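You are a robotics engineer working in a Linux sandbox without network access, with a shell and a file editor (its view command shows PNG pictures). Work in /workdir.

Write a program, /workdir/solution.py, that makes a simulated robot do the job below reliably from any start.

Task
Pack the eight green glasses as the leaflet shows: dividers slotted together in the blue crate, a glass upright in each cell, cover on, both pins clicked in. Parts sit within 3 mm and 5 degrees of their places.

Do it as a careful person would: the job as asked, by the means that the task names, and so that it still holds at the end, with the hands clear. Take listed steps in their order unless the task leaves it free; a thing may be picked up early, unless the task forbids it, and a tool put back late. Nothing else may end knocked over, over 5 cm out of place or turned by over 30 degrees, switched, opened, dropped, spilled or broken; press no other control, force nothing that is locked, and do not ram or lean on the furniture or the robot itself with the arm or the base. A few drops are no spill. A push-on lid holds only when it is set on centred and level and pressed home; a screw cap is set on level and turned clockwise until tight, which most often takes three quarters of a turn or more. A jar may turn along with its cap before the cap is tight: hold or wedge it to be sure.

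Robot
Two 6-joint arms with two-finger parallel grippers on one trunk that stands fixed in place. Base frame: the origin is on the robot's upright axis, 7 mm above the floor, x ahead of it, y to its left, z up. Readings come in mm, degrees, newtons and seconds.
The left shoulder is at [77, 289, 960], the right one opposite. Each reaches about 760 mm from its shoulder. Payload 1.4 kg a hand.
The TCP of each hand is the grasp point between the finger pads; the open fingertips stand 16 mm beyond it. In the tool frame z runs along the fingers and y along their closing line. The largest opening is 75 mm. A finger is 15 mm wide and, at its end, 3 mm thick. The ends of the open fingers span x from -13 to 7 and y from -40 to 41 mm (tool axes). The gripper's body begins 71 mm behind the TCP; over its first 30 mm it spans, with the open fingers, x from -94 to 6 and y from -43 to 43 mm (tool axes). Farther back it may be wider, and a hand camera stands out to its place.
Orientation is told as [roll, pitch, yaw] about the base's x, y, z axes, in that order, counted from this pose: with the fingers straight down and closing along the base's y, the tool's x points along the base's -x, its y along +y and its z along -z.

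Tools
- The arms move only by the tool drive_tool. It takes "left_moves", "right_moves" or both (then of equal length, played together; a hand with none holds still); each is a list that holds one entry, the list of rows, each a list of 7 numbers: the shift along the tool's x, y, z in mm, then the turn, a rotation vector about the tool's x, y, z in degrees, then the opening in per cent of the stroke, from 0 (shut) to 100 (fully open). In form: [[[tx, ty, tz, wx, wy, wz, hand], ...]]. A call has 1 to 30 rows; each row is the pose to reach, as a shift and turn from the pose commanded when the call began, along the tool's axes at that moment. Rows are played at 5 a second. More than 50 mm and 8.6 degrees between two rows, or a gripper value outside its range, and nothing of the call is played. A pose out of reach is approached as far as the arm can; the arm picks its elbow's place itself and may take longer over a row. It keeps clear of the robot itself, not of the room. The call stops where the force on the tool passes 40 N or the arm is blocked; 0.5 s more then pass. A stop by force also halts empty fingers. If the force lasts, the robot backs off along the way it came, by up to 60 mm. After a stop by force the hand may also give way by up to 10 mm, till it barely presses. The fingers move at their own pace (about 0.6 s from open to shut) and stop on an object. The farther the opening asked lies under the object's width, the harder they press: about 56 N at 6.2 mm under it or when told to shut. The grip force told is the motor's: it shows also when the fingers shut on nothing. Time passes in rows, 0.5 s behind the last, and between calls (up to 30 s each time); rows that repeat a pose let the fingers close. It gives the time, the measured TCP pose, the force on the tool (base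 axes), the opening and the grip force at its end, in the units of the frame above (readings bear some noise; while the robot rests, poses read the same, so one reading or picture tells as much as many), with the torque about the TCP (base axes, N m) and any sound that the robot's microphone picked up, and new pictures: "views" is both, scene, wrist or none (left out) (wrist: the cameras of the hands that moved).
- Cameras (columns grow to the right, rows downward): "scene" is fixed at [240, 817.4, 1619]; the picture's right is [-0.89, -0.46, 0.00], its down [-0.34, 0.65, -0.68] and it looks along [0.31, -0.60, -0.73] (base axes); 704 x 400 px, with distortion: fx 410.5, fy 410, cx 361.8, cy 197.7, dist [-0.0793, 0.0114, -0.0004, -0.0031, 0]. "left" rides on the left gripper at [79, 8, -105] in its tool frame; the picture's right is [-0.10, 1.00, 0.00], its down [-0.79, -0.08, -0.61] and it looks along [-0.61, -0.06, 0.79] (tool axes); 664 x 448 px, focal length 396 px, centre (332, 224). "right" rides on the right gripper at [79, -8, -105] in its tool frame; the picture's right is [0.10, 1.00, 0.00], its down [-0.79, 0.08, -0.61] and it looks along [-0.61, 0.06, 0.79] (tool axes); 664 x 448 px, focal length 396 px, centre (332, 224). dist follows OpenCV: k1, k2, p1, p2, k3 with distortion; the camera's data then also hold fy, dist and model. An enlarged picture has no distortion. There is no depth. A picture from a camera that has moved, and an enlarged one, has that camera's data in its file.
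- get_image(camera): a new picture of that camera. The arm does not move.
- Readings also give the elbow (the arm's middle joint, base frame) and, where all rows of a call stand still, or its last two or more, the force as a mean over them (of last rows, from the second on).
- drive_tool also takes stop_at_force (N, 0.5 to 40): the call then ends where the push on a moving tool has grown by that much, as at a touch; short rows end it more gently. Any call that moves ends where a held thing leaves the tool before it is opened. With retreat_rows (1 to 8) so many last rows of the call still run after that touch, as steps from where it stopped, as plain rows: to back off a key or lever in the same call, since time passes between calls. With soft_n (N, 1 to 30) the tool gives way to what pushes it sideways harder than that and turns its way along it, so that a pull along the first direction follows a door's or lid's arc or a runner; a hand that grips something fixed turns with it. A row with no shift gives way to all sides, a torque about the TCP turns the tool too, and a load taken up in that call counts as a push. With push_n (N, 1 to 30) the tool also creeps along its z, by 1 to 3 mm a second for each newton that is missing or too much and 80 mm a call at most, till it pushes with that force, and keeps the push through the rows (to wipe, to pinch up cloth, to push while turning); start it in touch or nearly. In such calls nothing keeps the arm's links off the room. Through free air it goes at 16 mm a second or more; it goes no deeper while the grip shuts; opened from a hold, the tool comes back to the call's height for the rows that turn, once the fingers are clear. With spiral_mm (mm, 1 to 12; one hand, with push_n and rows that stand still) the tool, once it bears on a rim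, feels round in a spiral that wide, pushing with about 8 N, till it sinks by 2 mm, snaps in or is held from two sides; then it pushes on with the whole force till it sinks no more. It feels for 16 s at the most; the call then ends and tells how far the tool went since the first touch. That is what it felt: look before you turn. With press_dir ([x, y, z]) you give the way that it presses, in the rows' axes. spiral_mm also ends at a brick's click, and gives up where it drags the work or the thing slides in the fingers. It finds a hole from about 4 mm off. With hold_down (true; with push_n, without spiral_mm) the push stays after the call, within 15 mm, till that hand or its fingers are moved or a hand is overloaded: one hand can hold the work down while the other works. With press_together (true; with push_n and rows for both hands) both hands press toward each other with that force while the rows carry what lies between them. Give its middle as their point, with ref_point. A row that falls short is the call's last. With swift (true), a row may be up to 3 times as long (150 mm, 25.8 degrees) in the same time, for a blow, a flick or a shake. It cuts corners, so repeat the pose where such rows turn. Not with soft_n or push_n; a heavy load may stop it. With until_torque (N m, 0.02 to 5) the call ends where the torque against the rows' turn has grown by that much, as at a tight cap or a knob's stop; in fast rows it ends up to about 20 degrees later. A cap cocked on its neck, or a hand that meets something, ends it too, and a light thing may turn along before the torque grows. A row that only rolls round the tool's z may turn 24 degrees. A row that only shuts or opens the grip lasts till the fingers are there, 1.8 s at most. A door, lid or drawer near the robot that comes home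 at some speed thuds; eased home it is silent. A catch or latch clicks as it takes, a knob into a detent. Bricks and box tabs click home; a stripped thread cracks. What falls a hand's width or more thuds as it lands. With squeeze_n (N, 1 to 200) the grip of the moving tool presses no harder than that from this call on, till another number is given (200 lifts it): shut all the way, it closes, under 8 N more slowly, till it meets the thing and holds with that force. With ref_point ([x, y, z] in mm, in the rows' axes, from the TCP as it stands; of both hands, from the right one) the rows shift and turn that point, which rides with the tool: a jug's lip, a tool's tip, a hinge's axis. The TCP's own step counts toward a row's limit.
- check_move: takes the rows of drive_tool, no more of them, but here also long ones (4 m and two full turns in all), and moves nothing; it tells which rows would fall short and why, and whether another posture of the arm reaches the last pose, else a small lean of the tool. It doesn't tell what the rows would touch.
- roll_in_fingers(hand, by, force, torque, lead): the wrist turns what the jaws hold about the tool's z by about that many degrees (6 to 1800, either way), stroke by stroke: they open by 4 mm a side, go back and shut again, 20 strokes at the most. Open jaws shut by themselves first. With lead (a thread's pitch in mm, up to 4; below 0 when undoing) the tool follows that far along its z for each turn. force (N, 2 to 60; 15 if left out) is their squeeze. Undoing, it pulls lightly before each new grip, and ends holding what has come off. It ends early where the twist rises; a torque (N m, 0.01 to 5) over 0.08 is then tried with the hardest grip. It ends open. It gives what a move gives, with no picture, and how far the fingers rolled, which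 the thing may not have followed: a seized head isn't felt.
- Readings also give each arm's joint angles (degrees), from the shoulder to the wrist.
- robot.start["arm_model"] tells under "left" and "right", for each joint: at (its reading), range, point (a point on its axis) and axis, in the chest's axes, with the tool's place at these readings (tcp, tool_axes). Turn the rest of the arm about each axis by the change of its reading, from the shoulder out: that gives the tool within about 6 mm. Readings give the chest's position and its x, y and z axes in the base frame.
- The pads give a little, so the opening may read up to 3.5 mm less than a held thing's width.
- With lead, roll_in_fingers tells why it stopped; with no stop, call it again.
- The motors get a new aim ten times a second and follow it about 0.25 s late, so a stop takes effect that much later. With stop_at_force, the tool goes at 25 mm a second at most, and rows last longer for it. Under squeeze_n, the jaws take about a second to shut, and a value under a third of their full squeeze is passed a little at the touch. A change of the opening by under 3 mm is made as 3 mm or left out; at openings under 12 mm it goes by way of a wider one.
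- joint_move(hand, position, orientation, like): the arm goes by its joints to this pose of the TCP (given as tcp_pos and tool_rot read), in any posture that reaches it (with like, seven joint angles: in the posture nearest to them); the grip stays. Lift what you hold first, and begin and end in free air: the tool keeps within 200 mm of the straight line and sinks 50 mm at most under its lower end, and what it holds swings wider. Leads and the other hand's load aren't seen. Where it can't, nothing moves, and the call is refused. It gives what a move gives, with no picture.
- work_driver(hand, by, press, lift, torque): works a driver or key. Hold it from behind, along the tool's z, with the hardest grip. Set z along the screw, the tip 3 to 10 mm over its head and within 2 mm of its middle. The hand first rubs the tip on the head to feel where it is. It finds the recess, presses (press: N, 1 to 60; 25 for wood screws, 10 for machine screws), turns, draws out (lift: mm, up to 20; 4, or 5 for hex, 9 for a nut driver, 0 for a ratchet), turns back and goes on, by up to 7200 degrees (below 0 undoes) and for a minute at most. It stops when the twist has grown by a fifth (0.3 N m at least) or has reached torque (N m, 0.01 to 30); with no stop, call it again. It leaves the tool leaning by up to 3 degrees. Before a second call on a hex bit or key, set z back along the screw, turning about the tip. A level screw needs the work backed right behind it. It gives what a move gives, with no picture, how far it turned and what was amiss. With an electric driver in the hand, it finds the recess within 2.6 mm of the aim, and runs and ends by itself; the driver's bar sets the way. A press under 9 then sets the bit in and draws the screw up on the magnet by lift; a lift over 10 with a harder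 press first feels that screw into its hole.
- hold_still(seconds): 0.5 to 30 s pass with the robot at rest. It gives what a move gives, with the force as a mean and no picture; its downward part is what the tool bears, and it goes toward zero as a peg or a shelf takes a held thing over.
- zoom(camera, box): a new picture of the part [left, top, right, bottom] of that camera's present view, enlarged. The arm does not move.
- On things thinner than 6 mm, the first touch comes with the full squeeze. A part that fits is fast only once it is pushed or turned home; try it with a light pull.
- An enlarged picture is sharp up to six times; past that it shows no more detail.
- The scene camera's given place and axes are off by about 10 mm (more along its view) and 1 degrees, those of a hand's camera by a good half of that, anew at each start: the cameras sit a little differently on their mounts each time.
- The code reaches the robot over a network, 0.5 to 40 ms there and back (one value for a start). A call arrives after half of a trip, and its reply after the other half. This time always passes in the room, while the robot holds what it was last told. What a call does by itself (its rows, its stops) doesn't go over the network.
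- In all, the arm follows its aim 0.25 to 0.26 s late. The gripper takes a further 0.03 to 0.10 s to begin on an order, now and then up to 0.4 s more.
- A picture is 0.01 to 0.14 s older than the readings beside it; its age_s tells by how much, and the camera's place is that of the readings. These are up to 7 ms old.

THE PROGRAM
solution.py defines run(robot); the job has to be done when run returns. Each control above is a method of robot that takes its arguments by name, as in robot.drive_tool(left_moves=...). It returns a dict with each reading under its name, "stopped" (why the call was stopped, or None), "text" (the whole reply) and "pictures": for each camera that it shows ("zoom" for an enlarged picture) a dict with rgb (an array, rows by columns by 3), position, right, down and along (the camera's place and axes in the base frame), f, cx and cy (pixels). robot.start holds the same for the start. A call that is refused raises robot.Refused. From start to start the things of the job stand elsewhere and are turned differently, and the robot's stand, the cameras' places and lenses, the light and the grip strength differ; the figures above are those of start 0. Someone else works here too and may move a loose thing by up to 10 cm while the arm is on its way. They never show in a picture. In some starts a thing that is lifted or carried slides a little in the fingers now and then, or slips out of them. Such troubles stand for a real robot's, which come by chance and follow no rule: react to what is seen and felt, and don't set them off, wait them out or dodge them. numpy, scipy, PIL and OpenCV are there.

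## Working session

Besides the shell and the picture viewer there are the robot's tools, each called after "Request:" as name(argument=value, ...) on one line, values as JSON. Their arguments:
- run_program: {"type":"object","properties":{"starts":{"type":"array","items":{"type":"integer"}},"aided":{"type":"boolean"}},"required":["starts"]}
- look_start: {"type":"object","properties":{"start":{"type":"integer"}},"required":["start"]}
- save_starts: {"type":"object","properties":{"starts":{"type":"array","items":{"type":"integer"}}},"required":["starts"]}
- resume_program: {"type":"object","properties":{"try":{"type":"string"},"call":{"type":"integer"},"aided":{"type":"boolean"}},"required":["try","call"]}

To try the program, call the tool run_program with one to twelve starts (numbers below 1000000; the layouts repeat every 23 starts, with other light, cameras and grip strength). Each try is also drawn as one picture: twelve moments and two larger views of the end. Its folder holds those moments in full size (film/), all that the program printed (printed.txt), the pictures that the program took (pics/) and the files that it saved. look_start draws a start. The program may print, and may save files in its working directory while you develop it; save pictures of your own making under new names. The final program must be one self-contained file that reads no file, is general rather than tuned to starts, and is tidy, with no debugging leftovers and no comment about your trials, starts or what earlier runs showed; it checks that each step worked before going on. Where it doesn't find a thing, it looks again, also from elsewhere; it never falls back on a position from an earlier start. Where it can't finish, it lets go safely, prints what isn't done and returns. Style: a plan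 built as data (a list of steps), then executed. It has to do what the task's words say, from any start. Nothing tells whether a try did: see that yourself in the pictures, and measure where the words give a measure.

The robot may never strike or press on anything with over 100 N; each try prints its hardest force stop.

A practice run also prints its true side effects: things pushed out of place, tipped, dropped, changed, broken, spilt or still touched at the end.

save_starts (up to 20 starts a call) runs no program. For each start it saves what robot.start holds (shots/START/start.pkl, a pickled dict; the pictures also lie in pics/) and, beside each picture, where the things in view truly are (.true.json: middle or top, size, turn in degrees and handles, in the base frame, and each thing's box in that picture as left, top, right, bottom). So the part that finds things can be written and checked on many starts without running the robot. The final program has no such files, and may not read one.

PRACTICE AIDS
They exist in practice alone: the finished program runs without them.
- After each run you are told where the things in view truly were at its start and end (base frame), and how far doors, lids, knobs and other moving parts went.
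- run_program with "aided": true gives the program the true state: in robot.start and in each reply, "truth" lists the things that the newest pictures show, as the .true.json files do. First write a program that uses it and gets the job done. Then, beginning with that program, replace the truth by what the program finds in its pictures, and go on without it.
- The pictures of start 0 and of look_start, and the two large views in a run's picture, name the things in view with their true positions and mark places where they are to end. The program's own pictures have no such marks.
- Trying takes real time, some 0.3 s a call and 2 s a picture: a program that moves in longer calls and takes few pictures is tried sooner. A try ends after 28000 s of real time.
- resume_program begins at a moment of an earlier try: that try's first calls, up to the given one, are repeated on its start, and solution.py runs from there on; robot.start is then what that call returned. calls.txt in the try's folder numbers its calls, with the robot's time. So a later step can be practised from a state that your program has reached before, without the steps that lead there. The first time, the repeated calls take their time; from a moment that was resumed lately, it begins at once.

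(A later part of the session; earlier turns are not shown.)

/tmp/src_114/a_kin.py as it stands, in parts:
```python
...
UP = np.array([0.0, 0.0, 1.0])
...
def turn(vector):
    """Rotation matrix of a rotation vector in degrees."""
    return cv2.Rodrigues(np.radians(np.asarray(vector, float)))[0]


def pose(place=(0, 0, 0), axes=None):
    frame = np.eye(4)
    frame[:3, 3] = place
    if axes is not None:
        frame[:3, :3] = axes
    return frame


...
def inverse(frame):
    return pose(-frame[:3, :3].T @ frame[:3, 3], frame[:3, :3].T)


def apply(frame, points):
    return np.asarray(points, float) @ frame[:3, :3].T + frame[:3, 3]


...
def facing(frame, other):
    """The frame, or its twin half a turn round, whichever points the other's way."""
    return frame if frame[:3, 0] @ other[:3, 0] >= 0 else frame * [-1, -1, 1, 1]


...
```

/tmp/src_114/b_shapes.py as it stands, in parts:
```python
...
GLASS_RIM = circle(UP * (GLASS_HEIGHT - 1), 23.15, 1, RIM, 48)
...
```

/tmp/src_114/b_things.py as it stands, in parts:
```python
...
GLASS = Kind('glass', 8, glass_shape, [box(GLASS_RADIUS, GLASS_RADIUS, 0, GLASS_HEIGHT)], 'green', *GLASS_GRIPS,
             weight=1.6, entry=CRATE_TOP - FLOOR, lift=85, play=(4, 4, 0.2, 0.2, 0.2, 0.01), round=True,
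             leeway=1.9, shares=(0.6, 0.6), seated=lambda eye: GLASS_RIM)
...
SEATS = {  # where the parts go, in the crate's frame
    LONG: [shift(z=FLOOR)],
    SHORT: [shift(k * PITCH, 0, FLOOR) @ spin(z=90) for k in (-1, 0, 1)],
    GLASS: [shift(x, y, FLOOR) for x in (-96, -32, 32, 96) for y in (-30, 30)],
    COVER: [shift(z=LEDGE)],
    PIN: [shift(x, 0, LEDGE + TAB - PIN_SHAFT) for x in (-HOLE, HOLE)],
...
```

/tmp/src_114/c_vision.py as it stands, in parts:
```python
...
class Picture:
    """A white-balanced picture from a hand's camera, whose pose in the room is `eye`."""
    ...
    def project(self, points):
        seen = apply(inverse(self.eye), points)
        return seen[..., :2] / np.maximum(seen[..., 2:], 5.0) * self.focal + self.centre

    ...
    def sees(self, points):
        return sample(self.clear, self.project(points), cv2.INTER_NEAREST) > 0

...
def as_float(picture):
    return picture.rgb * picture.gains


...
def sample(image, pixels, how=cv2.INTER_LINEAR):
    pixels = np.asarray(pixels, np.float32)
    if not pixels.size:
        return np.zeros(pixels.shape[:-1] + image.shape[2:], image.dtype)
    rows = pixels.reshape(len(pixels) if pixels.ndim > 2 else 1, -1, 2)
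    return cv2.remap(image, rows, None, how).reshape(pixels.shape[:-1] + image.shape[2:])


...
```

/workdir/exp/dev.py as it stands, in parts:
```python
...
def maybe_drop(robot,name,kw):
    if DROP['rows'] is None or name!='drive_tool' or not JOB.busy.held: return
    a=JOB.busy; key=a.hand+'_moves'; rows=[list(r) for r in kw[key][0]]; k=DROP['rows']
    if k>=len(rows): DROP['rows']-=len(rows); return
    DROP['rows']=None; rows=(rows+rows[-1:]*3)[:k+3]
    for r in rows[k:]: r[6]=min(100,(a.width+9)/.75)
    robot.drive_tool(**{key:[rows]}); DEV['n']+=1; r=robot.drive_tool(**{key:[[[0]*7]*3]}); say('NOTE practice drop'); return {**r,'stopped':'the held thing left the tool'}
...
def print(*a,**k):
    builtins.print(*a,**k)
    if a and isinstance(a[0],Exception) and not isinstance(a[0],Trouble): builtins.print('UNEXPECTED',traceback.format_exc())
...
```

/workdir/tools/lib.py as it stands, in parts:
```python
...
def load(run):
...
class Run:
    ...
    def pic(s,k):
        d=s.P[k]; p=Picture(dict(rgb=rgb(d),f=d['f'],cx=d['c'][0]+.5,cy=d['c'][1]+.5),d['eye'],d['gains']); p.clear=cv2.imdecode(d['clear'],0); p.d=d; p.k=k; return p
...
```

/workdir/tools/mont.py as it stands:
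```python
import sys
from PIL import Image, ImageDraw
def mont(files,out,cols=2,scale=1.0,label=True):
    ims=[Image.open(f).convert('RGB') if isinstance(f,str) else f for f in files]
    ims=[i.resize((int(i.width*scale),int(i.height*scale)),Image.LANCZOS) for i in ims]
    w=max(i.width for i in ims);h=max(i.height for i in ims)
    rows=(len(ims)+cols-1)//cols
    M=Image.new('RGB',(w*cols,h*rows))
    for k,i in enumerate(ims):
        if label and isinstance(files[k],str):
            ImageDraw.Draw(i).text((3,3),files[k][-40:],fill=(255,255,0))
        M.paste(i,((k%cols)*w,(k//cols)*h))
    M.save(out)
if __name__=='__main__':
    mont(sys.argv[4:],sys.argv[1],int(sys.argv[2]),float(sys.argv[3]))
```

```bash
cd /workdir; cat src/g_choose.py; sed -n 60,128p src/f_bench.py; sed -n 118,192p src/h_scene.py
```

```text
# ---------------------------------------------------------------- choosing hands and grips
# Each way to hold a thing somewhere has a cost, in an array by arm, twin and grip.

NEVER, STOPOVER, CRATE_MOVE = 100.0, 5.0, 8.0
Move = namedtuple('Move', 'cost arm twin grip goal_twin')
WAYS = [spin(z=way) for way in range(0, 360, 30)]
RESTS = {  # how a thing can be set down for a while, each with its cost; a glass set down at a slant rights itself
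    GLASS: [(0, np.eye(4))] + [(2, shift(z=5.6) @ way @ spin(y=15)) for way in WAYS]
    + [(9, shift(z=23.2) @ way @ spin(y=88) @ shift(z=-33)) for way in WAYS[::2]],
    PIN: [(0, shift(z=10.1) @ way @ spin(y=87) @ shift(z=-29)) for way in WAYS],
}


def crowding(gap):
    return np.where(gap > 0.3, 6 * np.exp(-np.maximum(gap, 0) / 2.5), NEVER)


class Chooser:
    def __init__(self, bench, arms):
        self.bench, self.arms = bench, arms

    def strains(self, kind, frame, wary=0):
        """The costs of reach, of lean and of coming near what stays where it is; `wary` is that of bare reach."""
        tools = frame @ kind.holds
        costs = np.full((len(self.arms),) + tools.shape[:2], NEVER)
        rolls = (tilt(frame) > 45) & (abs(kind.grips[:, 2, 1]) < 0.5)
        askew = np.where(rolls, 0.12 if kind is PIN else 0.3, 0.45) if kind.round else 0.8
        upright = np.argwhere((tools[..., 2, 2] < -0.35) & (abs(tools[..., 2, 1]) < askew))
        tools = tools[tuple(upright.T)]
        for cost, arm in zip(costs, self.arms):
            joints, room = arm.reach(np.array([tools, shift(z=kind.lift) @ tools]))
            room = np.minimum(room, 160 - joints[..., 2]).min(0)
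            good = room > 1
            if good.any():
                cost[tuple(upright[good].T)] = (
                    5 / (room[good] + 2) + wary * (room[good] < 3) + 4 * (1 + tools[good, 2, 2]) + 8 * tools[good, 2, 1] ** 2
                    + 0.3 * (joints[0, good, 5] / 120) ** 2 + 0.5 * (joints[0, good, 4] / 45) ** 2
                    + crowding(self.bench.headroom(balls_at(tools[good], HAND_BODY))))
        return costs + kind.qualms

    @staticmethod
    def crowded(kind, frame, blocks, asked=True):
        """The costs of the open hand coming near these blocks, by twin and grip."""
        costs = np.zeros(kind.holds.shape[:2])
        asked = np.nonzero(np.broadcast_to(asked, costs.shape))
        if len(asked[0]):
            hands = balls_at(frame @ kind.holds[asked], gripper_balls(kind.widths[asked[1]] + SPARE))
            costs[asked] = crowding(gaps(blocks, hands))
        return costs

    def costs(self, kind, frame, blocks):
        costs = self.strains(kind, frame)
        for cost, arm, free in zip(costs, self.arms, costs < NEVER):
            if free.any():
                cost[free] += crowding(gaps(blocks, wrist_balls(arm.hand, frame @ kind.holds[free])) - 10)
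        return costs + self.crowded(kind, frame, blocks, costs.min(0) < NEVER)

    def taking(self, thing, gone=()):
        """The costs of taking a thing from where it rests, when these others have gone."""
        bench = self.bench
        costs = self.costs(thing.kind, thing.frame, bench.blocks([thing, *gone]))
        if not bench.vacant(COVER):  # the packed crate gets a wide berth, as a nudge may shift the glasses in it
            berth = [part._replace(skin=8.0) for part in bench.blocks(bench.of(PIN, HOLDER))]
            costs += np.minimum(self.crowded(thing.kind, thing.frame, berth, costs.min(0) < NEVER), 6)
        return costs + thing.qualms

    def leaving(self, thing, goal):
        return self.costs(thing.kind, goal, self.bench.blocks([thing]))

    def seating(self, kind, frame, blocks, wary=0):
        """Roughly the costs of leaving a thing here: only a divider is held so low that these blocks are in the way."""
        costs = self.strains(kind, frame, wary)
        return costs + self.crowded(kind, frame, blocks, (costs.min(0) < NEVER) & (kind in (LONG, SHORT)))

    def move(self, taking, leaving):
        both = taking.min(1) + leaving.min(1)
        arm, grip = np.unravel_index(both.argmin(), both.shape)
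        return Move(both.min(), arm, taking[arm, :, grip].argmin(), grip, leaving[arm, :, grip].argmin())

    def push(self, pin):
        """The arm that best presses on a pin's head, and its tool's pose there in the pin's frame."""
        costs = self.costs(PIN_HEAD, pin.frame, self.bench.blocks([pin]))
        arm, twin, grip = np.unravel_index(costs.argmin(), costs.shape)
        if costs.min() >= NEVER:
            raise Trouble('no hand can press on the pin')
        return arm, PIN_HEAD.holds[twin, grip]

    @staticmethod
    def pairing(things, takings, leavings):
        """Which thing best goes to which seat: rows of cost, thing and seat."""
        kind, leavings, costs = things[0].kind, np.min(leavings, 2), []
        for thing, taking in zip(things, np.min(takings, 2)):
            possible = (kind is not PIN and tilt(thing.frame) < 45) | (kind.grips[:, 2, 2] > -0.66)  # after a stopover
            onward = leavings.min((1, 2), where=possible, initial=3 * NEVER)
            indirect = taking.min() + onward + (STOPOVER if kind.round else NEVER)
            costs.append(np.minimum((taking + leavings).min((1, 2)), indirect))
        rows, seats = linear_sum_assignment(np.power(costs, 1.5))
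        return [(costs[row][seat], row, seat) for row, seat in zip(rows, seats)]

    def next_of(self, kind):
        """The thing of this kind to be packed next, and its seat."""
        bench = self.bench
        strays = sorted(bench.strays(kind), key=lambda thing: -thing.middle[2])
        seats = [seat for seat in bench.vacant(kind)
                 if not any(other.contains(apply(bench.crate.frame @ seat, kind.middle)) for other in strays[1:])]
        leavings = [self.seating(kind, bench.crate.frame @ seat, bench.blocks(bench.of(kind))) for seat in seats]
        if not (strays or bench.loose(kind)):
            raise Trouble(f'no {kind.name} is to be seen')
        for things in (strays[:1] or bench.loose(kind), bench.of(kind)):  # if need be, a packed one moves over
            takings = [self.strains(kind, thing.frame) for thing in things]
            cost, which, where = min((cost + self.taking(things[which]).min(), which, where)
                                     for cost, which, where in sorted(self.pairing(things, takings, leavings))[:4])
            if cost < NEVER or kind is not SHORT:
                break
        return things[which], seats[where]

    def likely_hand(self, thing, goal):
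        move = self.move(3 * self.strains(thing.kind, thing.frame), self.strains(thing.kind, goal))
        return HANDS[move.arm] if move.cost < 3 * NEVER else nearest_hand(thing.middle)

    def wide_places(self, thing):
        """Frames near the crate or its cover at which it has room on the bare table, in mixed order, with their costs."""
        bench = self.bench
        spots = COARSE.level(bench.table)[::4, ::4][bench.bare[::4, ::4] > CRATE_WIDTH + 5]
        spots = spots[np.linalg.norm(spots - thing.frame[:3, 3], axis=1) < 260]
        foot = lattice(*box(CRATE_BODY if thing.kind is CRATE else CRATE_LENGTH, CRATE_WIDTH, 0, 0), 20)
        blocks = bench.blocks([thing]) + bench.scenery
        for k in np.random.default_rng(0).permutation(60 * len(spots)):
            frame = pose(spots[k // 60]) @ spin(z=6 * k % 360)
            margin = COARSE.at(bench.bare, apply(frame, foot)).min() - 7
            if margin > 0:
                margin = min(margin, gaps(blocks, as_balls(apply(frame, thing.kind.hull))[None])[0] - 14)
            if margin > 0:
                yield 12 / (margin + 3), frame

    def small_places(self, thing):
        """Frames at which a glass or pin can be set down, on the bare table or on a board, with their costs."""
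        bench = self.bench
        spots = np.reshape([*bench.spots, *COARSE.level(bench.table)[bench.bare > 30]], (-1, 3))
        room = np.r_[np.full(len(bench.spots), 45), bench.bare[bench.bare > 30]]
        if len(spots):
            room = np.minimum(room, gaps(bench.blocks([thing]) + bench.scenery, as_balls(spots + UP * 10)[:, None]) - 10)
        while (room > 30).any():
            spot, narrow = spots[room.argmax()], 60 / (room.max() - 15)
            yield from ((narrow + qualm, pose(spot) @ rest) for qualm, rest in RESTS[thing.kind])
            room[np.linalg.norm(spots - spot, axis=1) < 40] = 0

    def stopovers(self, thing):
        if thing.kind is not COVER:
            return list(self.small_places(thing)) if thing.kind.round else []
        former = [(0, frame) for frame in self.bench.lain
                  if gaps(self.bench.blocks([thing]), as_balls(apply(frame, COVER.hull))[None])[0] > 2]
        return former + list(itertools.islice(self.wide_places(thing), 400))

    def route(self, thing, goal):
        """The next move of a thing, and the frame it leads to: the goal or a stopover."""
        taking, leaving = self.taking(thing), self.leaving(thing, goal)
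        direct = self.move(taking, leaving)
        routes = [(direct.cost, direct, goal)]
        if direct.cost >= (taking.min() + leaving.min() + STOPOVER if thing.kind.round else NEVER):
            def via(costs):
                turning = (costs.min((1, 2)) + leaving.min((1, 2))).min() + 3 * STOPOVER  # with one more stopover
                return self.move(taking, costs).cost + min(self.move(costs, leaving).cost, turning) + 1

            frames = sorted(self.stopovers(thing), key=lambda pair: pair[0] + via(self.strains(thing.kind, pair[1])))
            for narrow, frame in frames[:80]:
                costs = self.leaving(thing, frame)
                routes.append((narrow + via(costs), self.move(taking, costs), frame))
        cost, move, frame = min(routes, key=lambda route: route[0])
        if cost >= NEVER:
            raise Trouble(f'no hand can take the {thing.kind.name} to its place')
        return move, frame

    def crate_move(self):
        """A move that brings the crate to where the rest of the packing is much easier, or None."""
        bench, crate = self.bench, self.bench.crate
        work, inside, gone = [], blocks_of(CRATE, np.eye(4)), [crate]
        for kind, seats in SEATS.items():
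            gone += bench.of(kind)
            takings = [self.taking(thing, gone) for thing in bench.loose(kind)]
            if takings:
                places = [(seat, self.crowded(kind, seat, inside)) for seat in bench.vacant(kind)]
                work.append((kind, takings, places, bench.blocks(gone)))
            inside += [part for seat in seats for part in blocks_of(kind, seat)]

        def effort(frame, limit):
            """The next divider has to go in here; for the rest the crate can be moved again, till it holds glasses."""
            dividers, rest, total = [], 0.0, 0.0
            for kind, takings, places, outside in sorted(work, key=lambda part: part[0] is GLASS):
                leavings = [self.seating(kind, frame @ seat, outside, 9) + crowded for seat, crowded in places]
                pairs = self.pairing(bench.loose(kind), takings, leavings)
                costs = sorted(cost - takings[thing].min() for cost, thing, _ in pairs)
                dividers, rest = (dividers + costs, rest) if kind in (LONG, SHORT) else (dividers, rest + sum(costs))
                total = dividers[0] + np.minimum(dividers[1:], 50).sum() + min(rest, 48) if dividers else rest
                if total > limit:
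                    break
            return total

        least, best = effort(crate.frame, np.inf) - CRATE_MOVE, None
        if least < 24:
            return None
        taking = self.taking(crate)
        for narrow, frame in itertools.islice(self.wide_places(crate), 700):
            if (taking + self.strains(CRATE, frame)).min() < NEVER:
                cost = np.linalg.norm(frame[:3, 3] - crate.frame[:3, 3]) / 60 + narrow
                cost += effort(frame, least - cost)
                costs = cost + taking + (self.leaving(crate, frame) if cost < least else 0)
                if costs.min() < least:
                    arm, twin, grip = np.unravel_index(costs.argmin(), costs.shape)
                    least, best = costs.min(), (Move(costs.min(), arm, twin, grip, twin), frame)
        return best
        self.stood, self.lain = [], []  # on the boards: where glasses stood, and the frames in which the cover lay
        self.spots = []  # where small things can be set down on the boards
        self.bare = np.zeros(COARSE.xy.shape[:2])  # how far the table is bare around each cell
        self.unseen(480.0)

    def unseen(self, middle):
        """Until the things are found, the hands keep well over the table and away from its back."""
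        self.clutter = [block(shift(z=self.table), (150, -900, 0), (1000, 900, 95))]
        self.back = shift(middle + 170, 0, self.table)

    def of(self, *kinds):
        return [thing for thing in self.things if thing.kind in kinds]

    def missing(self, kind):
        return kind.count - len(self.of(kind))

    def loose(self, kind):
        return [thing for thing in self.of(kind) if thing.seat is None]

    @property
    def crate(self):
        return self.of(CRATE)[0]

    @property
    def packed(self):
        return [thing for thing in self.things if thing.seat is not None]

    def vacant(self, kind):
        return [seat for seat in SEATS[kind] if not any(thing.is_in(seat) for thing in self.of(kind))]

    def strays(self, kind):
        """The things of this kind that are in or on the crate, but not properly in a seat."""
        return [thing for thing in self.of(kind) if not any(thing.is_in(seat) for seat in SEATS[kind])
                and (abs(apply(inverse(self.crate.frame), thing.middle)[:2]) < [CRATE_LENGTH, CRATE_WIDTH]).all()]

    def crate_shape(self):
        """What shows of the crate as it is packed by now."""
        if not self.packed:
            return EMPTY_CRATE
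        covers = [placed(COVER.shape, thing.seat) for thing in self.packed if thing.kind is COVER]
        dividers = [placed(thing.kind.seated, thing.seat) for thing in self.packed if thing.kind in (LONG, SHORT)]
        return together([CRATE_FLANGES, *covers] if covers else [CRATE_RIM, *dividers])

    def set_crate(self, frame):
        self.crate.frame = facing(frame, self.crate.frame)
        for thing in self.packed:
            thing.frame = self.crate.frame @ thing.seat

    def vacate(self, thing):
        """Notes where a board is flat, as a thing is lifted off it."""
        height = thing.frame[2, 3] - self.table - BOARD
        if tilt(thing.frame) < 3 and abs(height) < 3.5:
            frame = shift(z=-height) @ levelled(thing.frame)
            if thing.kind is COVER:
                self.spots += list(apply(frame, lattice(*box(100, 25, 0, 0), 50)))
                self.lain.append(frame)
            if thing.kind is GLASS:
                self.spots += [(frame[:3, 3] + a + b) / 3 for a, b in itertools.combinations(self.stood, 2)]
                self.stood.append(frame[:3, 3])

    def lose(self, thing, frame):
        """Notes that a thing has fallen from this frame."""
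        if thing.kind is CRATE:
            self.set_crate(shift(z=self.table - frame[2, 3]) @ levelled(frame))
        else:
            self.things.remove(thing)
        self.fallen[thing.kind] = apply(frame, thing.kind.middle)

    @property
        return True

    def search(self, kind):
        """Looks where a thing fell, then all over the bench from nearer and nearer, till none of its kind is missing."""
        def looks():
            if kind in bench.fallen:
                points = lattice(*box(90, 90, 0, 0), 45) + [*bench.fallen[kind][:2], bench.table + 30]
                arm = self.use(nearest_hand(bench.fallen[kind]))
                arm.opening = STROKE
                yield from (bench.look(arm, points, (330, 380), UP + side) for side in SIDES)
            for height, hand in itertools.product((380, 290), HANDS[::-1] if kind.round else HANDS):
                yield from self.sweep(hand, height, [(ahead, beside + height - 380) for beside in range(0, 700, 170)
                                                     for ahead in (260, 440, 620)[::1 if beside % 340 else -1]])

        bench = self.bench
        for picture in looks() if bench.missing(kind) else ():
            self.review(picture, kind)
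            if not bench.missing(kind):
                break

    def review(self, picture, kind, focus=None):
        """Updates the loose things of a kind from a picture, which may have been aimed at one of them."""
        bench, unseen, new = self.bench, self.bench.loose(kind), []
        for found in find(kind, [picture], bench.table, [thing for thing in bench.things if thing not in unseen]):
            same = [thing for thing in unseen if thing.is_at(found)]
            if not same:
                new.append(found)
                continue
            unseen.remove(same[0])
            if same[0] is focus or picture.sees(found.hull).mean() > 0.9:
                same[0].frame = found.frame
        for found in new:
            moved = [thing for thing in unseen if thing is not focus and np.linalg.norm(thing.middle - found.middle) < 130]
            if moved and not bench.missing(kind) and picture.sees(found.hull).mean() > 0.7:
                gone = max(moved, key=lambda thing: picture.sees(thing.hull).mean())
                unseen.remove(gone)
                bench.things.remove(gone)
            if bench.missing(kind):
                bench.things.append(found)
        if kind in bench.fallen and bench.missing(kind):
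            rest = picture.without([thing.hull for thing in bench.things if FINDERS.get(thing.kind) is FINDERS[kind]])
            bench.things += find(kind, [rest], bench.table, bench.things, find_fallen)[:1]

    def inspect(self, arm, thing):
        """Looks closely at a loose thing and at what lies around it; tells whether it is still there."""
        bench, kind, arm.opening = self.bench, thing.kind, STROKE
        distance = 190 + 0.4 * np.ptp(kind.hull[:, 0])
        for side in np.roll(SIDES, -thing.looks, 0)[:3]:
            picture = bench.look(arm, thing.hull, (distance, distance + 50), thing.best_side(ARM_FOOT[arm.hand]) + side)
            thing.looks += 1
            if any(map(thing.is_at, find(kind, [picture], bench.table))) or self.see_thing(picture, thing, 6, 0.7):
                break
        else:
            bench.lose(thing, thing.frame)
        for other in FINDERS:
            if any(gaps(blocks_of(other, near.frame), as_balls(thing.hull)[None])[0] < 110
                   for near in bench.loose(other)) or (other, kind) == (HOLDER, PIN):
                self.review(picture, other, thing)
        return thing in bench.things

    def see_thing(self, picture, thing, slack, least=0.55):
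        """Updates a thing's pose from a picture; tells whether it is within `slack` mm of where it was."""
        kind = thing.kind
        if kind is CRATE or thing.seat is not None:
            return self.see_crate(self.busy, picture, slack, least)
        centre = pose(kind.middle)
        turns = [1.2, 1.2, 0.01] if kind.round else [0.2, 0.1, 0.4]
        aside = ring([(0, 1.4 * slack), (0, 2.4 * slack)]) @ picture.eye[:3, :3].T @ thing.frame[:3, :3]
        jumps = [pose(spot) for spot in aside] + [shift(x) for x in (-9, -5, 5, 9) if slack > 4]
        found = refit(picture, kind.centred(thing.frame), thing.frame @ centre, slack,
                      np.array([1, 1, 1, *turns]) * slack / 2, jumps, 0.08 if slack > 4 else 0.2)
        if found.share < least or found.count < 30 * least:
            return False
        thing.frame = found.frame @ inverse(centre)
        return True
```

```bash
cd /workdir; cat tools/t_cyc.py; timeout 60 python3 tools/t_cyc.py 102 2>&1 | cut -c1-260 | tail -50; sed -n 1,128p src/c_vision.py; sed -n 648,660p runs/114_start348/calls.txt | tr '\n' ';' | sed 's/drive_tool//g'; echo; sed -n 768,795p runs/114_start346/calls.txt | tr '\n' ';' | sed 's/drive_tool//g'
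```

```text
from lib import *
from collections import Counter
N=Counter(); J=Counter()
for d in sorted(glob.glob(f'runs/{sys.argv[1]}*')):
    C=pickle.load(open(d+'/dev.pkl','rb')).get('cycles',[]); print(d[5:],sum(c['phase']=='start' for c in C))
    for a,b in zip(C,C[1:]):
        if b['n']-a['n']>25: continue
        get=lambda c,w:[t for t in c['truth'] if w in t['name']]
        def rel(c):
            k=get(c,'blue glass')[0]; F=inverse(pose(k['centre'],turn((0,0,get(a,'blue glass')[0]['yaw'])))); F=spin(z=0 if apply(F,c['tool'][:3,3])[0]>0 else 180)@F
            return F,[apply(F,t['centre'])[:2] for t in get(c,'dessert')]
        if not get(a,'blue glass') or not get(b,'blue glass'): continue
        (F,A),(G,B)=rel(a),rel(b); mv=[(x,y-x) for x in A for y in B if np.linalg.norm(x-y)<20]; N[b['phase']]+=1
        pin=min(get(b,'pin') or [dict(centre=[0,0,0],tilt=0)],key=lambda t:np.linalg.norm(t['centre']-b['tool'][:3,3]))
        big=mv and np.ptp([m[0] for _,m in mv])>1.9; J[b['phase']]+=bool(big)
        if big or len(sys.argv)>2: print('  ',b['n'],b['phase'],b['hand'],'h %.1f'%b['height'],b['force'],'pin',(apply(G,pin['centre'])-[152.4,0,22.5]).round(0),pin['tilt'],len(mv),' '.join('(%d,%d):%d,%d'%(*np.round(x/[32,30]),*np.round(m)) for x,m in mv if np.linalg.norm(m)>1.5))
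print({k:(J[k],N[k]) for k in N})
102_start128 2
102_start152 2
102_start160 2
   743 p8 left h -0.9 [-2.5, -0.3, 8.0] pin [0. 0. 4.] 1 8 
102_start162 2
   806 p0 right h -3.2 [0.1, -1.1, 0.4] pin [-1.  2.  2.] 2 8 (-3,-1):6,-2 (-3,1):4,-2 (3,-1):-2,-1 (3,1):-2,-1 (-1,-1):6,0 (1,1):-3,0
   1079 close left h -11.7 [-0.6, 0.8, 1.9] pin [-0.  3.  4.] 2 7 (-3,1):2,2 (-3,-1):2,2
102_start172 2
   1019 p4 right h -1.4 [0.7, -0.4, 3.6] pin [ 0. -2.  4.] 4 8 (-3,-1):3,1 (-1,1):3,1 (-3,1):3,2
102_start215 2
   1101 close right h 4.7 [-0.6, -0.8, 0.7] pin [1. 0. 4.] 2 8 (-1,-1):3,0 (-3,-1):3,0 (-3,1):3,1
102_start222 2
   975 p8 right h -14.8 [0.0, -2.0, 8.2] pin [ 1. -1.  6.] 3 8 (-1,1):1,-2 (-3,-1):1,-2 (-1,-1):-2,0 (3,-1):-4,-2 (1,-1):-2,0
102_start223 2
   829 close left h -0.1 [0.9, -0.2, -1.0] pin [ 2. -2.  4.] 3 7 (-1,-1):4,-1 (-1,1):3,-1 (1,1):3,-1
   852 open left h 0.1 [0.2, 1.0, 0.3] pin [ 0. -1.  6.] 2 7 (-1,-1):-2,-2 (-3,-1):0,-2 (3,1):-2,-2 (1,1):-1,-2 (3,-1):-3,-1
102_start224 2
   650 p0 right h 1.6 [-0.3, 0.8, 0.3] pin [ 1. -1.  2.] 0 8 (-3,-1):0,2 (-3,1):1,2
   674 p8 right h -2.0 [-4.1, 0.2, 8.5] pin [-0.  1.  2.] 7 8 
   676 p0 right h 0.5 [-3.3, 0.1, 0.9] pin [-0. -1.  2.] 7 8 (3,1):0,-3 (1,1):0,-2 (3,-1):0,-2 (1,-1):-1,-2
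102_start225 2
102_start226 2
   653 down left h 2.7 [2.1, 0.9, 0.2] pin [-0.  0.  4.] 2 8 (-3,-1):2,1 (3,-1):-2,0 (-3,1):3,1
102_start227 2
   748 close right h 1.2 [0.7, 1.4, 1.9] pin [ 0. -3.  8.] 2 8 (1,1):2,-2 (-3,1):4,-3 (-1,1):3,-1 (-3,-1):5,-3 (3,1):2,-2 (3,-1):-2,-2
   778 p4 right h -5.2 [-2.6, -0.2, 3.3] pin [ 0. -1.  6.] 1 8 (-3,1):4,2 (-1,1):6,1 (-3,-1):-2,1 (3,1):-3,1 (3,-1):-2,2
{'down': (1, 372), 'p4': (2, 372), 'p8': (3, 370), 'p0': (3, 370), 'open': (1, 370), 'close': (4, 370), 'p8*': (0, 14), 'p0*': (0, 14), 'open*': (0, 14), 'close*': (0, 14), 'down*': (0, 12), 'p4*': (0, 12)}

# ---------------------------------------------------------------- pictures

Fit = namedtuple('Fit', 'frame share count spread')


class Picture:
    """A white-balanced picture from a hand's camera, whose pose in the room is `eye`."""

    def __init__(self, data, eye, gains):
        self.rgb = np.asarray(data['rgb'])
        self.focal, self.centre = data['f'], np.array([data['cx'], data['cy']]) - 0.5
        self.eye, self.gains = eye, np.float32(gains)
        self.clear = np.zeros(self.rgb.shape[:2], np.uint8)
        self.clear[3:-3, 3:-3] = 1

    def project(self, points):
        seen = apply(inverse(self.eye), points)
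        return seen[..., :2] / np.maximum(seen[..., 2:], 5.0) * self.focal + self.centre

    def rays(self, pixels):
        flat = (np.asarray(pixels, float) - self.centre) / self.focal
        return unit(np.concatenate([flat, np.ones_like(flat[..., :1])], -1) @ self.eye[:3, :3].T)

    def hide(self, hulls, margin=5):
        """Marks what lies behind these convex bodies as not seen."""
        for hull in hulls:
            outline = cv2.convexHull(np.round(self.project(hull)).astype(np.int32))
            cv2.fillConvexPoly(self.clear, outline, 0)
            cv2.polylines(self.clear, [outline], True, 0, 2 * margin)

    def without(self, hulls):
        other = copy.copy(self)
        other.clear = self.clear.copy()
        other.hide(hulls)
        return other

    def scale(self, point):
        """Pixels to a millimetre at this point."""
        return self.focal / max(np.linalg.norm(point - self.eye[:3, 3]), 60)

    def sees(self, points):
        return sample(self.clear, self.project(points), cv2.INTER_NEAREST) > 0

    def colours(self, pixels):
        """Red, green, blue and the glasses' tint at these pixels."""
        rgb = sample(as_float(self), pixels)
        red, green, blue = np.moveaxis(np.log(rgb + 10), -1, 0)
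        return np.concatenate([rgb, 200 * np.clip(green - np.maximum(red, (red + blue) / 2), 0, 1)[..., None]], -1)


@lru_cache(maxsize=6)
def as_float(picture):
    return picture.rgb * picture.gains


@lru_cache(maxsize=40)
def mask(picture, colour):
    """Where the picture has this colour."""
    red, green, blue = cv2.split(cv2.log(cv2.GaussianBlur(as_float(picture), (0, 0), 0.8) + 10))
    if colour == 'blue':
        found = (blue - red > 0.33) & (blue - green > 0.13)
    elif colour == 'pale blue':
        found = (blue - red > 0.18) & (blue > green)
    elif colour == 'yellow':
        found = (green - blue > 0.36) & (red - green > -0.09) & (red - green < 0.45)
    elif colour == 'red':
        found = (red - green > 0.5) & (green - blue < 0.3)
    elif colour == 'teal':
        found = (green - red > 0.3) & (green - blue < 0.35 * (green - red)) & (blue - green < 0.1)
    else:
        found = (green - red > 0.1) & (green - (red + blue) / 2 > 0.09) & (green - blue > 0.35 * (green - red))
    return found.astype(np.uint8)


def sample(image, pixels, how=cv2.INTER_LINEAR):
    pixels = np.asarray(pixels, np.float32)
    if not pixels.size:
        return np.zeros(pixels.shape[:-1] + image.shape[2:], image.dtype)
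    rows = pixels.reshape(len(pixels) if pixels.ndim > 2 else 1, -1, 2)
    return cv2.remap(image, rows, None, how).reshape(pixels.shape[:-1] + image.shape[2:])


def seek_edges(picture, shape, frame, reach):
    """Looks across each visible edge of the shape for that edge in the picture.

    Gives the points whose edge was found, its pixel, normal and cue there, and how many were sought.
    """
    edges = shape(apply(inverse(frame), picture.eye[:3, 3]))
    edges = keep(edges, picture.sees(apply(frame, edges.points)))
    if len(edges.cue) < 4:
        return None
    pixels = picture.project(apply(frame, edges.points))
    along = unit(picture.project(apply(frame, edges.points + 0.1 * edges.along)) - pixels)
    normal = along[:, ::-1] * [-1, 1]
    normal[((picture.project(apply(frame, edges.points + 0.1 * edges.side)) - pixels) * normal).sum(1) < 0] *= -1
    rim = int(np.clip(3.6 * picture.focal / np.linalg.norm(apply(frame, edges.points[0]) - picture.eye[:3, 3]), 4, 14))
    offsets = np.arange(-round(2 * reach) - rim, round(2 * reach) + rim + 1) / 2
    spots = pixels[:, None] + normal[:, None] * offsets[:, None]
    profile = sum(picture.colours(spots + k * along[:, None]) for k in (-1.2, 0, 1.2)) / 3

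    level = profile[..., :3].mean((1, 2), keepdims=True) + 1
    profile[..., :3] = (profile[..., :3] / level) ** 2.2 * level / 2.2  # blur is even only in linear light

    def moved(by):
        return profile[:, rim + by:profile.shape[1] - rim + by]

    step = moved(2) - moved(-2)
    strength = np.einsum('nmc,nc->nm', step, CUE_WEIGHTS[edges.cue])
    strength[edges.cue == ANY] = np.linalg.norm(step[edges.cue == ANY, :, :3], axis=2)
    if RIM in edges.cue:
        core = np.mean([moved(k) for k in range(-(rim // 3), rim // 3 + 1)], 0)
        strength[edges.cue == RIM] = (core - (moved(rim) + moved(-rim)) / 2)[edges.cue == RIM, :, 3]
    offsets = offsets[rim:-rim]
    middle = strength[:, 1:-1]
    peaks = (middle >= strength[:, :-2]) & (middle > strength[:, 2:]) & (middle > 7)
    outside = moved(-4)[:, 1:-1]  # a silhouette hardly has the thing's own colour there
    peaks &= (edges.cue != RED)[:, None] | (outside[..., 0] < 3 * outside[..., 1])
    merit = np.sqrt(np.where(peaks, middle, 0)) * np.exp(-0.5 * (offsets[1:-1] / reach) ** 2)
    merit /= 1 + (edges.cue == YELLOW)[:, None] * (np.maximum(outside @ CUE_WEIGHTS[YELLOW], 0) / 15) ** 2
    found = np.flatnonzero(peaks.any(1))
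    best = merit[found].argmax(1) + 1
    before, top, after = (strength[found, best + k] for k in (-1, 0, 1))
    offset = offsets[best] + 0.25 * (before - after) / (before - 2 * top + after)
    return (edges.points[found], pixels[found] + normal[found] * offset[:, None], normal[found],
            edges.cue[found], len(pixels))


648 864.5 s get_image;649 866.1 s ;650 867.5 s ;651 868.9 s ;652 870.2 s ;653 871.5 s ;654 872.8 s ;655 874.5 s ;656 876.3 s ;657 878.2 s ;658 878.2 s get_image;659 882.5 s ;660 883.4 s ;
768 1003.4 s get_image;769 1005.1 s ;770 1008.1 s ;771 1010.6 s ;772 1011.5 s ;773 1013.3 s ;774 1015.0 s ;775 1015.1 s get_image;776 1020.1 s ;777 1025.2 s ;778 1025.3 s get_image;779 1026.3 s ;780 1027.6 s ;781 1027.7 s get_image;782 1028.5 s ;783 1029.2 s ;784 1029.2 s get_image;785 1030.8 s ;786 1032.3 s ;787 1033.8 s ;788 1035.4 s ;789 1036.7 s ;790 1038.5 s ;791 1040.2 s ;792 1044.2 s ;793 1044.2 s get_image;794 1045.4 s ;795 1051.5 s ;
```

```bash
cd /workdir; for r in runs/10[0234]*; do echo -n "${r:5} "; awk '/TAKE.* cover/{f=1; printf "%s | ", substr($0,index($0,"lean"))} f&&/offer ->/{printf "%s ", $6} /CARRY pin/{f=0}' $r/out.txt; echo; done; sed -n 157,228p src/f_bench.py; sed -n 156,238p src/b_shapes.py
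```

```text
100_start210 lean 5 cost 0.4 grip 7 | True 
100_start211 lean 0 cost 0.4 grip 6 | True 
100_start212 lean 5 cost 0.4 grip 7 | True 
100_start213 lean 10 cost 0.7 grip 8 | True 
100_start214 lean 5 cost 0.4 grip 7 | lean 5 cost 0.4 grip 7 | True 
100_start215 lean 5 cost 0.4 grip 7 | True 
100_start216 lean 15 cost 0.9 grip 9 | True 
100_start217 lean 15 cost 0.8 grip 9 | True 
100_start218 lean 5 cost 0.4 grip 7 | True 
100_start219 lean 10 cost 0.7 grip 8 | True 
100_start220 lean 5 cost 0.5 grip 7 | True 
100_start221 lean 5 cost 0.4 grip 7 | True 
102_start128 lean 5 cost 0.5 grip 7 | True 
102_start152 lean 5 cost 0.4 grip 7 | True 
102_start160 lean 10 cost 0.8 grip 8 | False True lean 14 cost 1.4 grip 9 | 
102_start162 lean 40 cost 2.7 grip 14 | True 
102_start172 lean 5 cost 0.5 grip 7 | False False False False False False True 
102_start215 lean 0 cost 0.4 grip 6 | True 
102_start222 lean 45 cost 3.4 grip 15 | True 
102_start223 lean 5 cost 0.5 grip 7 | True 
102_start224 lean 15 cost 0.8 grip 9 | True 
102_start225 lean 5 cost 0.4 grip 7 | True 
102_start226 lean 5 cost 0.5 grip 7 | True 
102_start227 lean 20 cost 1.0 grip 10 | True 
103_start228 lean 5 cost 0.6 grip 7 | True 
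103_start229 lean 15 cost 0.9 grip 9 | True 
103_start230 lean 5 cost 0.5 grip 7 | False True 
103_start231 lean 40 cost 2.9 grip 14 | True 
103_start232 lean 5 cost 0.4 grip 7 | True 
103_start235 lean 5 cost 0.4 grip 7 | True 
103_start241 lean 5 cost 0.4 grip 7 | True 
103_start245 lean 45 cost 3.2 grip 15 | True 
103_start246 lean 5 cost 0.5 grip 7 | True 
103_start247 lean 15 cost 0.7 grip 9 | True 
103_start249 lean 10 cost 0.5 grip 8 | True 
103_start250 lean 20 cost 0.9 grip 10 | True 
104_start300 
104_start301 
104_start302 
104_start303 
104_start304 
104_start305 
104_start306 
104_start307 
104_start308 
104_start309 
104_start310 
104_start311 
                    np.concatenate([balls_at(tools, balls), wrist_balls(arm.hand, tools)], 1))

    def travel(self, arm, goal):
        """Takes the hand to a true pose, in an arc over whatever is in the way."""
        start, end = backward(arm.hand, arm.aim)[0], arm.joints_for(goal)
        time = np.linspace(0, 1, 41)[:, None]
        options = []
        for arc in (0, 4, 9, 15, 23):
            share = np.clip((time - 0.1) / 0.8, 0, 1) if arc else time
            rise = np.sin(np.pi / 2 * np.clip(3 * np.minimum(time, 1 - time), 0, 1))
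            way = start + (end - start) * share ** 2 * (3 - 2 * share) + arc * rise * [0, -1, 0, 1, 0, 0]
            way = np.clip(way, np.minimum(JOINT_LOW, np.minimum(start, end)), np.maximum(JOINT_HIGH, np.maximum(start, end)))
            tools = np.array([arm.tool_at(joints) for joints in way])
            free = self.clearance(arm, tools)
            gone = np.r_[0, np.cumsum(np.linalg.norm(np.diff(tools[:, :3, 3], axis=0), axis=1))]
            wanted = np.minimum(22, np.minimum(free[0] + 0.3 * gone, free[-1] + 0.3 * (gone[-1] - gone)) - 3)
            options.append(((wanted - free).max(), arc, way, tools))
            if options[-1][0] <= 0:
                break
        _, _, way, tools = min(options, key=lambda option: option[0] + 0.1 * option[1])
        steps = np.array([difference(a, b) for a, b in zip(tools, tools[1:])])
        rows = np.maximum(np.linalg.norm(steps[:, :3], axis=1) / (30 if arm.held else 42),
                          np.linalg.norm(steps[:, 3:], axis=1) / 8)
        rows = np.r_[0, np.cumsum(rows + 1e-6)]
        arm.follow([[np.interp(share * rows[-1], rows, joint) for joint in way.T] for share in eased(rows[-1])]
                   + [end])

    def views(self, arm, points, distances, direction=UP, leans=(0, 12, 24, 36), pixel=(0, -95)):
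        """Free tool poses that look at the points: the poses, their joints, the share seen and the lean."""
        target = np.mean(points, 0)
        sight = unit([*pixel, 396.0])
        aiming = pose(axes=Rotation.align_vectors([-UP], [sight])[0].as_matrix()) @ inverse(arm.mount)
        base = pose(target, Rotation.align_vectors([unit(direction)], [UP])[0].as_matrix())
        rolls = np.array([spin(z=roll) for roll in range(0, 360, 15)])
        seats = [(lean, base @ spin(z=around) @ spin(y=lean) @ shift(z=distance)) for distance in distances
                 for lean in leans for around in range(0, 360, 45 if lean else 360)]
        tools = np.concatenate([seat @ rolls @ aiming for _, seat in seats])
        lean = np.repeat([lean for lean, _ in seats], len(rolls))
        joints, room = arm.reach(tools)
        good = np.flatnonzero((room > 4) & (abs(joints[:, 0]) < 95) & (joints[:, 1] > -25) & (joints[:, 2] < 140))
        if len(good):
            good = good[self.clearance(arm, tools[good]) > 22]
        return tools[good], joints[good], self.shares(arm, tools[good], points), lean[good]

    @staticmethod
    def shares(arm, tools, points):
        """How many of the points the hand's camera sees from each of these poses."""
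        blank = Picture({'rgb': np.zeros((448, 664, 3), np.uint8), 'f': 396.0, 'cx': 332, 'cy': 224}, arm.mount, 1)
        load = [apply(arm.hold, arm.held.kind.opaque)] if arm.held else []
        blank.hide(gripper_hulls(arm.width if arm.held else arm.opening) + load, 12)
        blank.clear[:14] = 0
        return blank.sees((points - tools[:, None, :3, 3]) @ tools[:, :3, :3]).mean(-1)

    def look(self, arm, points, distances, direction=UP, **options):
        """A picture of the points from the handiest place that shows them well."""
        tools, joints, share, lean = self.views(arm, points, distances, direction, **options)
        if not len(tools):
            raise Trouble(f'the {arm.hand} hand finds no place to look from')
        self.travel(arm, tools[np.argmin(0.3 * lean - 60 * share + 0.08 * abs(joints - arm.joints).max(1))])
        return arm.picture()

    def peek(self, arm, tool, points, aside=0):
        """A picture of the points from near this pose, or so far to its side, with the hand turned as it is there."""
        shifts = np.array([(x, y, z) for x in range(-160, 161, 32) for y in range(-160, 161, 32) for z in (0, 40)])
        tools = np.array([pose(offset) for offset in shifts]) @ tool
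        merit = 600 * np.minimum(self.shares(arm, tools, points), 0.7) - np.linalg.norm(shifts, axis=1)
        merit += 2 * np.minimum(abs(shifts @ tool[:3, 1]), aside)
        merit -= 1000 * (arm.reach(tools)[1] < 0.5) + 20 * np.maximum(12 - self.clearance(arm, tools), 0)
        self.travel(arm, tools[merit.argmax()])
        return arm.picture()

    def map_table(self, albums):


def crate_shapes():
    flange = mirrored(join([
        line((CRATE_LENGTH, 0, LEDGE), (CRATE_LENGTH, CRATE_WIDTH - 2, LEDGE), UP, ANY),
        line((CRATE_BODY + 2, CRATE_WIDTH, LEDGE), (CRATE_LENGTH - 2, CRATE_WIDTH, LEDGE), UP, ANY, 3),
        line((CRATE_LENGTH, 0, FLANGE_LOW), (CRATE_LENGTH, CRATE_WIDTH - 2, FLANGE_LOW), UP, ANY, 8),
        line((CRATE_BODY + 2, CRATE_WIDTH, FLANGE_LOW), (CRATE_LENGTH - 2, CRATE_WIDTH, FLANGE_LOW), UP, ANY, 6),
        line((CRATE_LENGTH, CRATE_WIDTH, FLANGE_LOW + 2), (CRATE_LENGTH, CRATE_WIDTH, LEDGE - 2), UP, ANY)]), 0, 1)
    holes = mirrored(circle(np.array([HOLE, 0, LEDGE]), 4.25, 1, BRIGHT, 12), 0)
    lip = mirrored(join([
        line((INNER_LENGTH, 8, CRATE_TOP), (INNER_LENGTH, INNER_WIDTH - 2, CRATE_TOP), (1, 0, 0), BRIGHT, 5),
        line((8, INNER_WIDTH, CRATE_TOP), (56, INNER_WIDTH, CRATE_TOP), (0, 1, 0), BRIGHT, 5),
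        line((72, INNER_WIDTH, CRATE_TOP), (124, INNER_WIDTH, CRATE_TOP), (0, 1, 0), BRIGHT, 5),
        line((INNER_LENGTH + LIP, 0, CRATE_TOP), (INNER_LENGTH + LIP, 56, CRATE_TOP), (-1, 0, 0), BRIGHT, 10),
        line((0, INNER_WIDTH + LIP, CRATE_TOP), (124, INNER_WIDTH + LIP, CRATE_TOP), (0, -1, 0), BRIGHT, 10)]), 0, 1)
    floor = mirrored(join([
        line((INNER_LENGTH, 10, FLOOR), (INNER_LENGTH, INNER_WIDTH - 6, FLOOR), (-1, 0, 0), BRIGHT, 7),
        line((10, INNER_WIDTH, FLOOR), (54, INNER_WIDTH, FLOOR), (0, -1, 0), BRIGHT, 7),
        line((74, INNER_WIDTH, FLOOR), (120, INNER_WIDTH, FLOOR), (0, -1, 0), BRIGHT, 7)]), 0, 1)
    ribs = mirrored(join([line((x + side, 55, 44), (x + side, 58, 44), (-side, 0, 0), BRIGHT, 1.5)
                          for slot in (-PITCH, 0, PITCH) for x in (slot - 4.2, slot + 4.2) for side in (-0.8, 0.8)]), 1)
    walls = paired(((INNER_LENGTH, -CRATE_WIDTH, FLANGE_LOW), (CRATE_LENGTH, CRATE_WIDTH, LEDGE)),
                   ((INNER_LENGTH, -CRATE_WIDTH, 0), (CRATE_BODY, CRATE_WIDTH, LEDGE)),
                   ((-CRATE_BODY, INNER_WIDTH, 0), (CRATE_BODY, CRATE_WIDTH, LEDGE)),
                   ((INNER_LENGTH, -INNER_WIDTH - LIP, 0), (INNER_LENGTH + LIP, INNER_WIDTH + LIP, CRATE_TOP)),
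                   ((-INNER_LENGTH - LIP, INNER_WIDTH, 0), (INNER_LENGTH + LIP, INNER_WIDTH + LIP, CRATE_TOP)))
    return (Boxy(join([flange, holes, lip, floor, ribs]), walls), Boxy(join([flange, holes, lip, ribs]), walls),
            Boxy(keep(flange, abs(flange.points[:, 1]) > 26), np.r_[walls, paired(((-134, -66, 0), (134, 66, 77)))]))


EMPTY_CRATE, CRATE_RIM, CRATE_FLANGES = crate_shapes()

# The other parts' frames are also at the middle of their undersides; the pin's is at its tip.
BOARD = 8.0
LONG_HALF, SHORT_HALF, DIVIDER_HEIGHT = 126.0, 58.0, 40.0
COVER_LENGTH, COVER_WIDTH, COVER_HEIGHT, TAB, TAB_WIDTH = 134.1, 66.2, 41.0, 4.3, 21.8
HANDLE_LENGTH, HANDLE_TOP = 35.0, 65.0
HOLDER_SIZE, HOLDER_HOLE = (40.4, 10.4, 17.0), 30.0
GLASS_HEIGHT, GLASS_RADIUS = 66.0, 24.5
PIN_PROFILE = [(0, 2.75), (1.9, 3.95), (16.3, 3.95), (16.31, 9.5), (20, 9.5), (22.9, 7.95), (34.3, 7.95),
               (38.6, 10.55), (41.5, 10.55), (42.4, 9.8)]
PIN_SHAFT, PIN_LENGTH = 16.3, 42.4


def divider_shape(half, slots, slots_up):
    edge = [(half, 36), (half - 2, 40)]
    for x in slots:
        edge += [(x + 3.8, 40), (x + 1.8, 36), (x + 1.8, 19.5), (x - 1.8, 19.5), (x - 1.8, 36), (x - 3.8, 40)]
    outline = [(2 - half, 0), (half - 2, 0), (half, 2)] + edge + [(2 - half, 40), (-half, 36), (-half, 2)]
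    if slots_up:
        return Plate(outline, 1.5, YELLOW)
    creases = mirrored(line((half, -0.9, 38), (half, 0.9, 38), (-1, 0, 1), BRIGHT, 0.42), 0)
    return together([Plate([(-x, DIVIDER_HEIGHT - z) for x, z in outline], 1.5, YELLOW),
                     lambda eye: keep(creases, creases.points[:, 0] * eye[0] > half ** 2)])


def divider_top(half):
    """The lit upper face, which is what shows of a divider in the crate."""
    edges = mirrored(line((8, 1.5, DIVIDER_HEIGHT), (half - 6, 1.5, DIVIDER_HEIGHT), (0, -1, 0), BRIGHT, 5), 0, 1)
    edges = keep(edges, abs(edges.points[:, 0] % PITCH - PITCH / 2) < 26)
    return lambda eye: edges


def cover_shape():
    top = mirrored(join([line((0, 64.9, 39.4), (132, 64.9, 39.4), (0, -1, 0), BRIGHT),
                         line((132.8, 0, 39.4), (132.8, 64, 39.4), (-1, 0, 0), BRIGHT)]), 0, 1)
    tabs = mirrored(join([line((165.2, 0, TAB), (165.2, TAB_WIDTH - 1, TAB), UP, ANY, 3),
                          line((COVER_LENGTH + 2, TAB_WIDTH, TAB), (164, TAB_WIDTH, TAB), UP, ANY)]), 0, 1)
    holes = mirrored(circle(np.array([HOLE, 0, TAB]), 5.05, 1, BRIGHT, 16), 0)
    blocks = np.array([box(HANDLE_LENGTH, 7, COVER_HEIGHT, HANDLE_TOP), box(COVER_LENGTH, COVER_WIDTH, 0, 40)])
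    return together([rounded(Boxy(top, blocks[:1]), 1.3), Boxy(join([tabs, holes]), blocks),
                     rounded(Plate([(-32, 44), (32, 44), (32, 62), (-32, 62)], 4, DARK), 2.9)])


def holder_shape():
    length, width, height = HOLDER_SIZE
    top = mirrored(join([line((0, width, height), (length - 2, width, height), UP, ANY),
                         line((length, 0, height), (length, width - 1, height), UP, ANY)]), 0, 1)
    edges = join([top, mirrored(circle(np.array([HOLDER_HOLE, 0, height]), 4.5, 1, BRIGHT, 16), 0)])
    return lambda eye: edges


awk: fatal: cannot open file `runs/104_start300/out.txt' for reading: No such file or directory
awk: fatal: cannot open file `runs/104_start301/out.txt' for reading: No such file or directory
awk: fatal: cannot open file `runs/104_start302/out.txt' for reading: No such file or directory
awk: fatal: cannot open file `runs/104_start303/out.txt' for reading: No such file or directory
awk: fatal: cannot open file `runs/104_start304/out.txt' for reading: No such file or directory
awk: fatal: cannot open file `runs/104_start305/out.txt' for reading: No such file or directory
awk: fatal: cannot open file `runs/104_start306/out.txt' for reading: No such file or directory
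awk: fatal: cannot open file `runs/104_start307/out.txt' for reading: No such file or directory
awk: fatal: cannot open file `runs/104_start308/out.txt' for reading: No such file or directory
awk: fatal: cannot open file `runs/104_start309/out.txt' for reading: No such file or directory
awk: fatal: cannot open file `runs/104_start310/out.txt' for reading: No such file or directory
awk: fatal: cannot open file `runs/104_start311/out.txt' for reading: No such file or directory
```

```bash
cd /workdir; cat > tools/t_veil0.py <<'E'
from lib import *
out=[]
for d in sorted(glob.glob('runs/10[023]*')):
    R=Run(d); k0=max(k for k,p in enumerate(R.P) if p['held']=='cover'); done=set()
    for k,who,e,F,g in R.D['fits']:
        if who!='see_crate' or k is None or k<=k0 or R.P[k]['held'] or k in done or 'file' not in R.P[k]: continue
        T=R.P[k]['truth'] or []; c=[t for t in T if 'blue glass' in t['name']]
        if not c or np.linalg.norm(R.P[k]['eye'][:3,3]-F[:3,3])<250: continue
        p=R.pic(k)
        if p.sees(apply(F,np.array([s[:3,3] for s in SEATS[GLASS]])+UP*65)).sum()<7: continue
        done.add(k); C=facing(pose((*c[0]['centre'][:2],c[0]['foot_top_z'][0]),turn((0,0,c[0]['yaw']))),F); tr=np.full((8,2),np.nan)
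        for t in T:
            if 'dessert' in t['name']:
                x=apply(inverse(C),t['centre'])[:2]-np.array([s[:2,3] for s in SEATS[GLASS]]); j=np.linalg.norm(x,axis=1).argmin(); tr[j]=x[j]
        table=pickle.loads(R.D['states'][max(R.D['states'])])['bench']['table']
        out.append(dict(run=d[5:],k=k,first=k<=k0+4,rgb=p.rgb,eye=p.eye,gains=p.gains,clear=p.clear,f=p.focal,cx=p.centre[0]+.5,cy=p.centre[1]+.5,F=F,true=tr,table=table))
pickle.dump(out,open('/tmp/veil.pkl','wb')); print(len(out))
E
time python3 tools/t_veil0.py
cat > tools/t_veil1.py <<'E'
from lib import *
D=pickle.load(open('/tmp/veil.pkl','rb'))
ks=np.arange(-5,5.1,1); P=[]
for d in D:
    if not d['first']: continue
    p=Picture(d,d['eye'],d['gains']); p.clear=d['clear']
    for s,t in zip(SEATS[GLASS],d['true']):
        if np.isnan(t[0]): continue
        X=apply(d['F']@s,GLASS_RIM.points[:,None]+GLASS_RIM.side[:,None]*ks[:,None]); v=sample(as_float(p),p.project(X))[p.sees(X).all(1)]
        P.append(v-np.median(v,1,keepdims=True))
P=np.concatenate(P); print(np.c_[ks,np.median(P,0),np.clip(P,-8,8).mean(0)])
r=P[:,5]-(P[:,2]+P[:,8])/2; n=np.r_[P[:,9]-(P[:,8]+P[:,10])/2,P[:,1]-(P[:,0]+P[:,2])/2]; n=n[abs(n).max(1)<5]; print(np.median(r,0),np.cov(n.T),np.linalg.solve(np.cov(n.T),np.median(r,0)))
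E
time python3 tools/t_veil1.py
```

```text
164
[[-5.    0.    0.    0.    0.21  0.11  0.57]
 [-4.    0.    0.    0.23  0.31  0.28  1.  ]
 [-3.    0.    0.    0.52  0.41  0.46  1.31]
 [-2.    0.    0.17  0.64  0.48  0.71  1.35]
 [-1.    0.    0.48  0.27  0.61  1.05  0.89]
 [ 0.    0.    0.28  0.    0.38  0.84 -0.03]
 [ 1.    0.    0.   -0.54 -0.01 -0.27 -1.05]
 [ 2.   -0.03 -1.   -1.41 -0.17 -1.36 -1.39]
 [ 3.   -0.3  -2.22 -1.63 -0.   -1.68 -1.19]
 [ 4.   -0.1  -2.07 -1.22  0.31 -1.43 -0.84]
 [ 5.    0.   -1.63 -0.84  0.58 -1.12 -0.54]]
[0.26 1.84 0.3 ] [[1.97 1.64 1.62]
 [1.64 1.95 1.74]
 [1.62 1.74 2.36]] [-1.84  3.65 -1.3 ]
real	0m8.670s
user	0m6.789s
sys	0m0.762s

real	0m0.713s
user	0m0.584s
sys	0m0.127s
```

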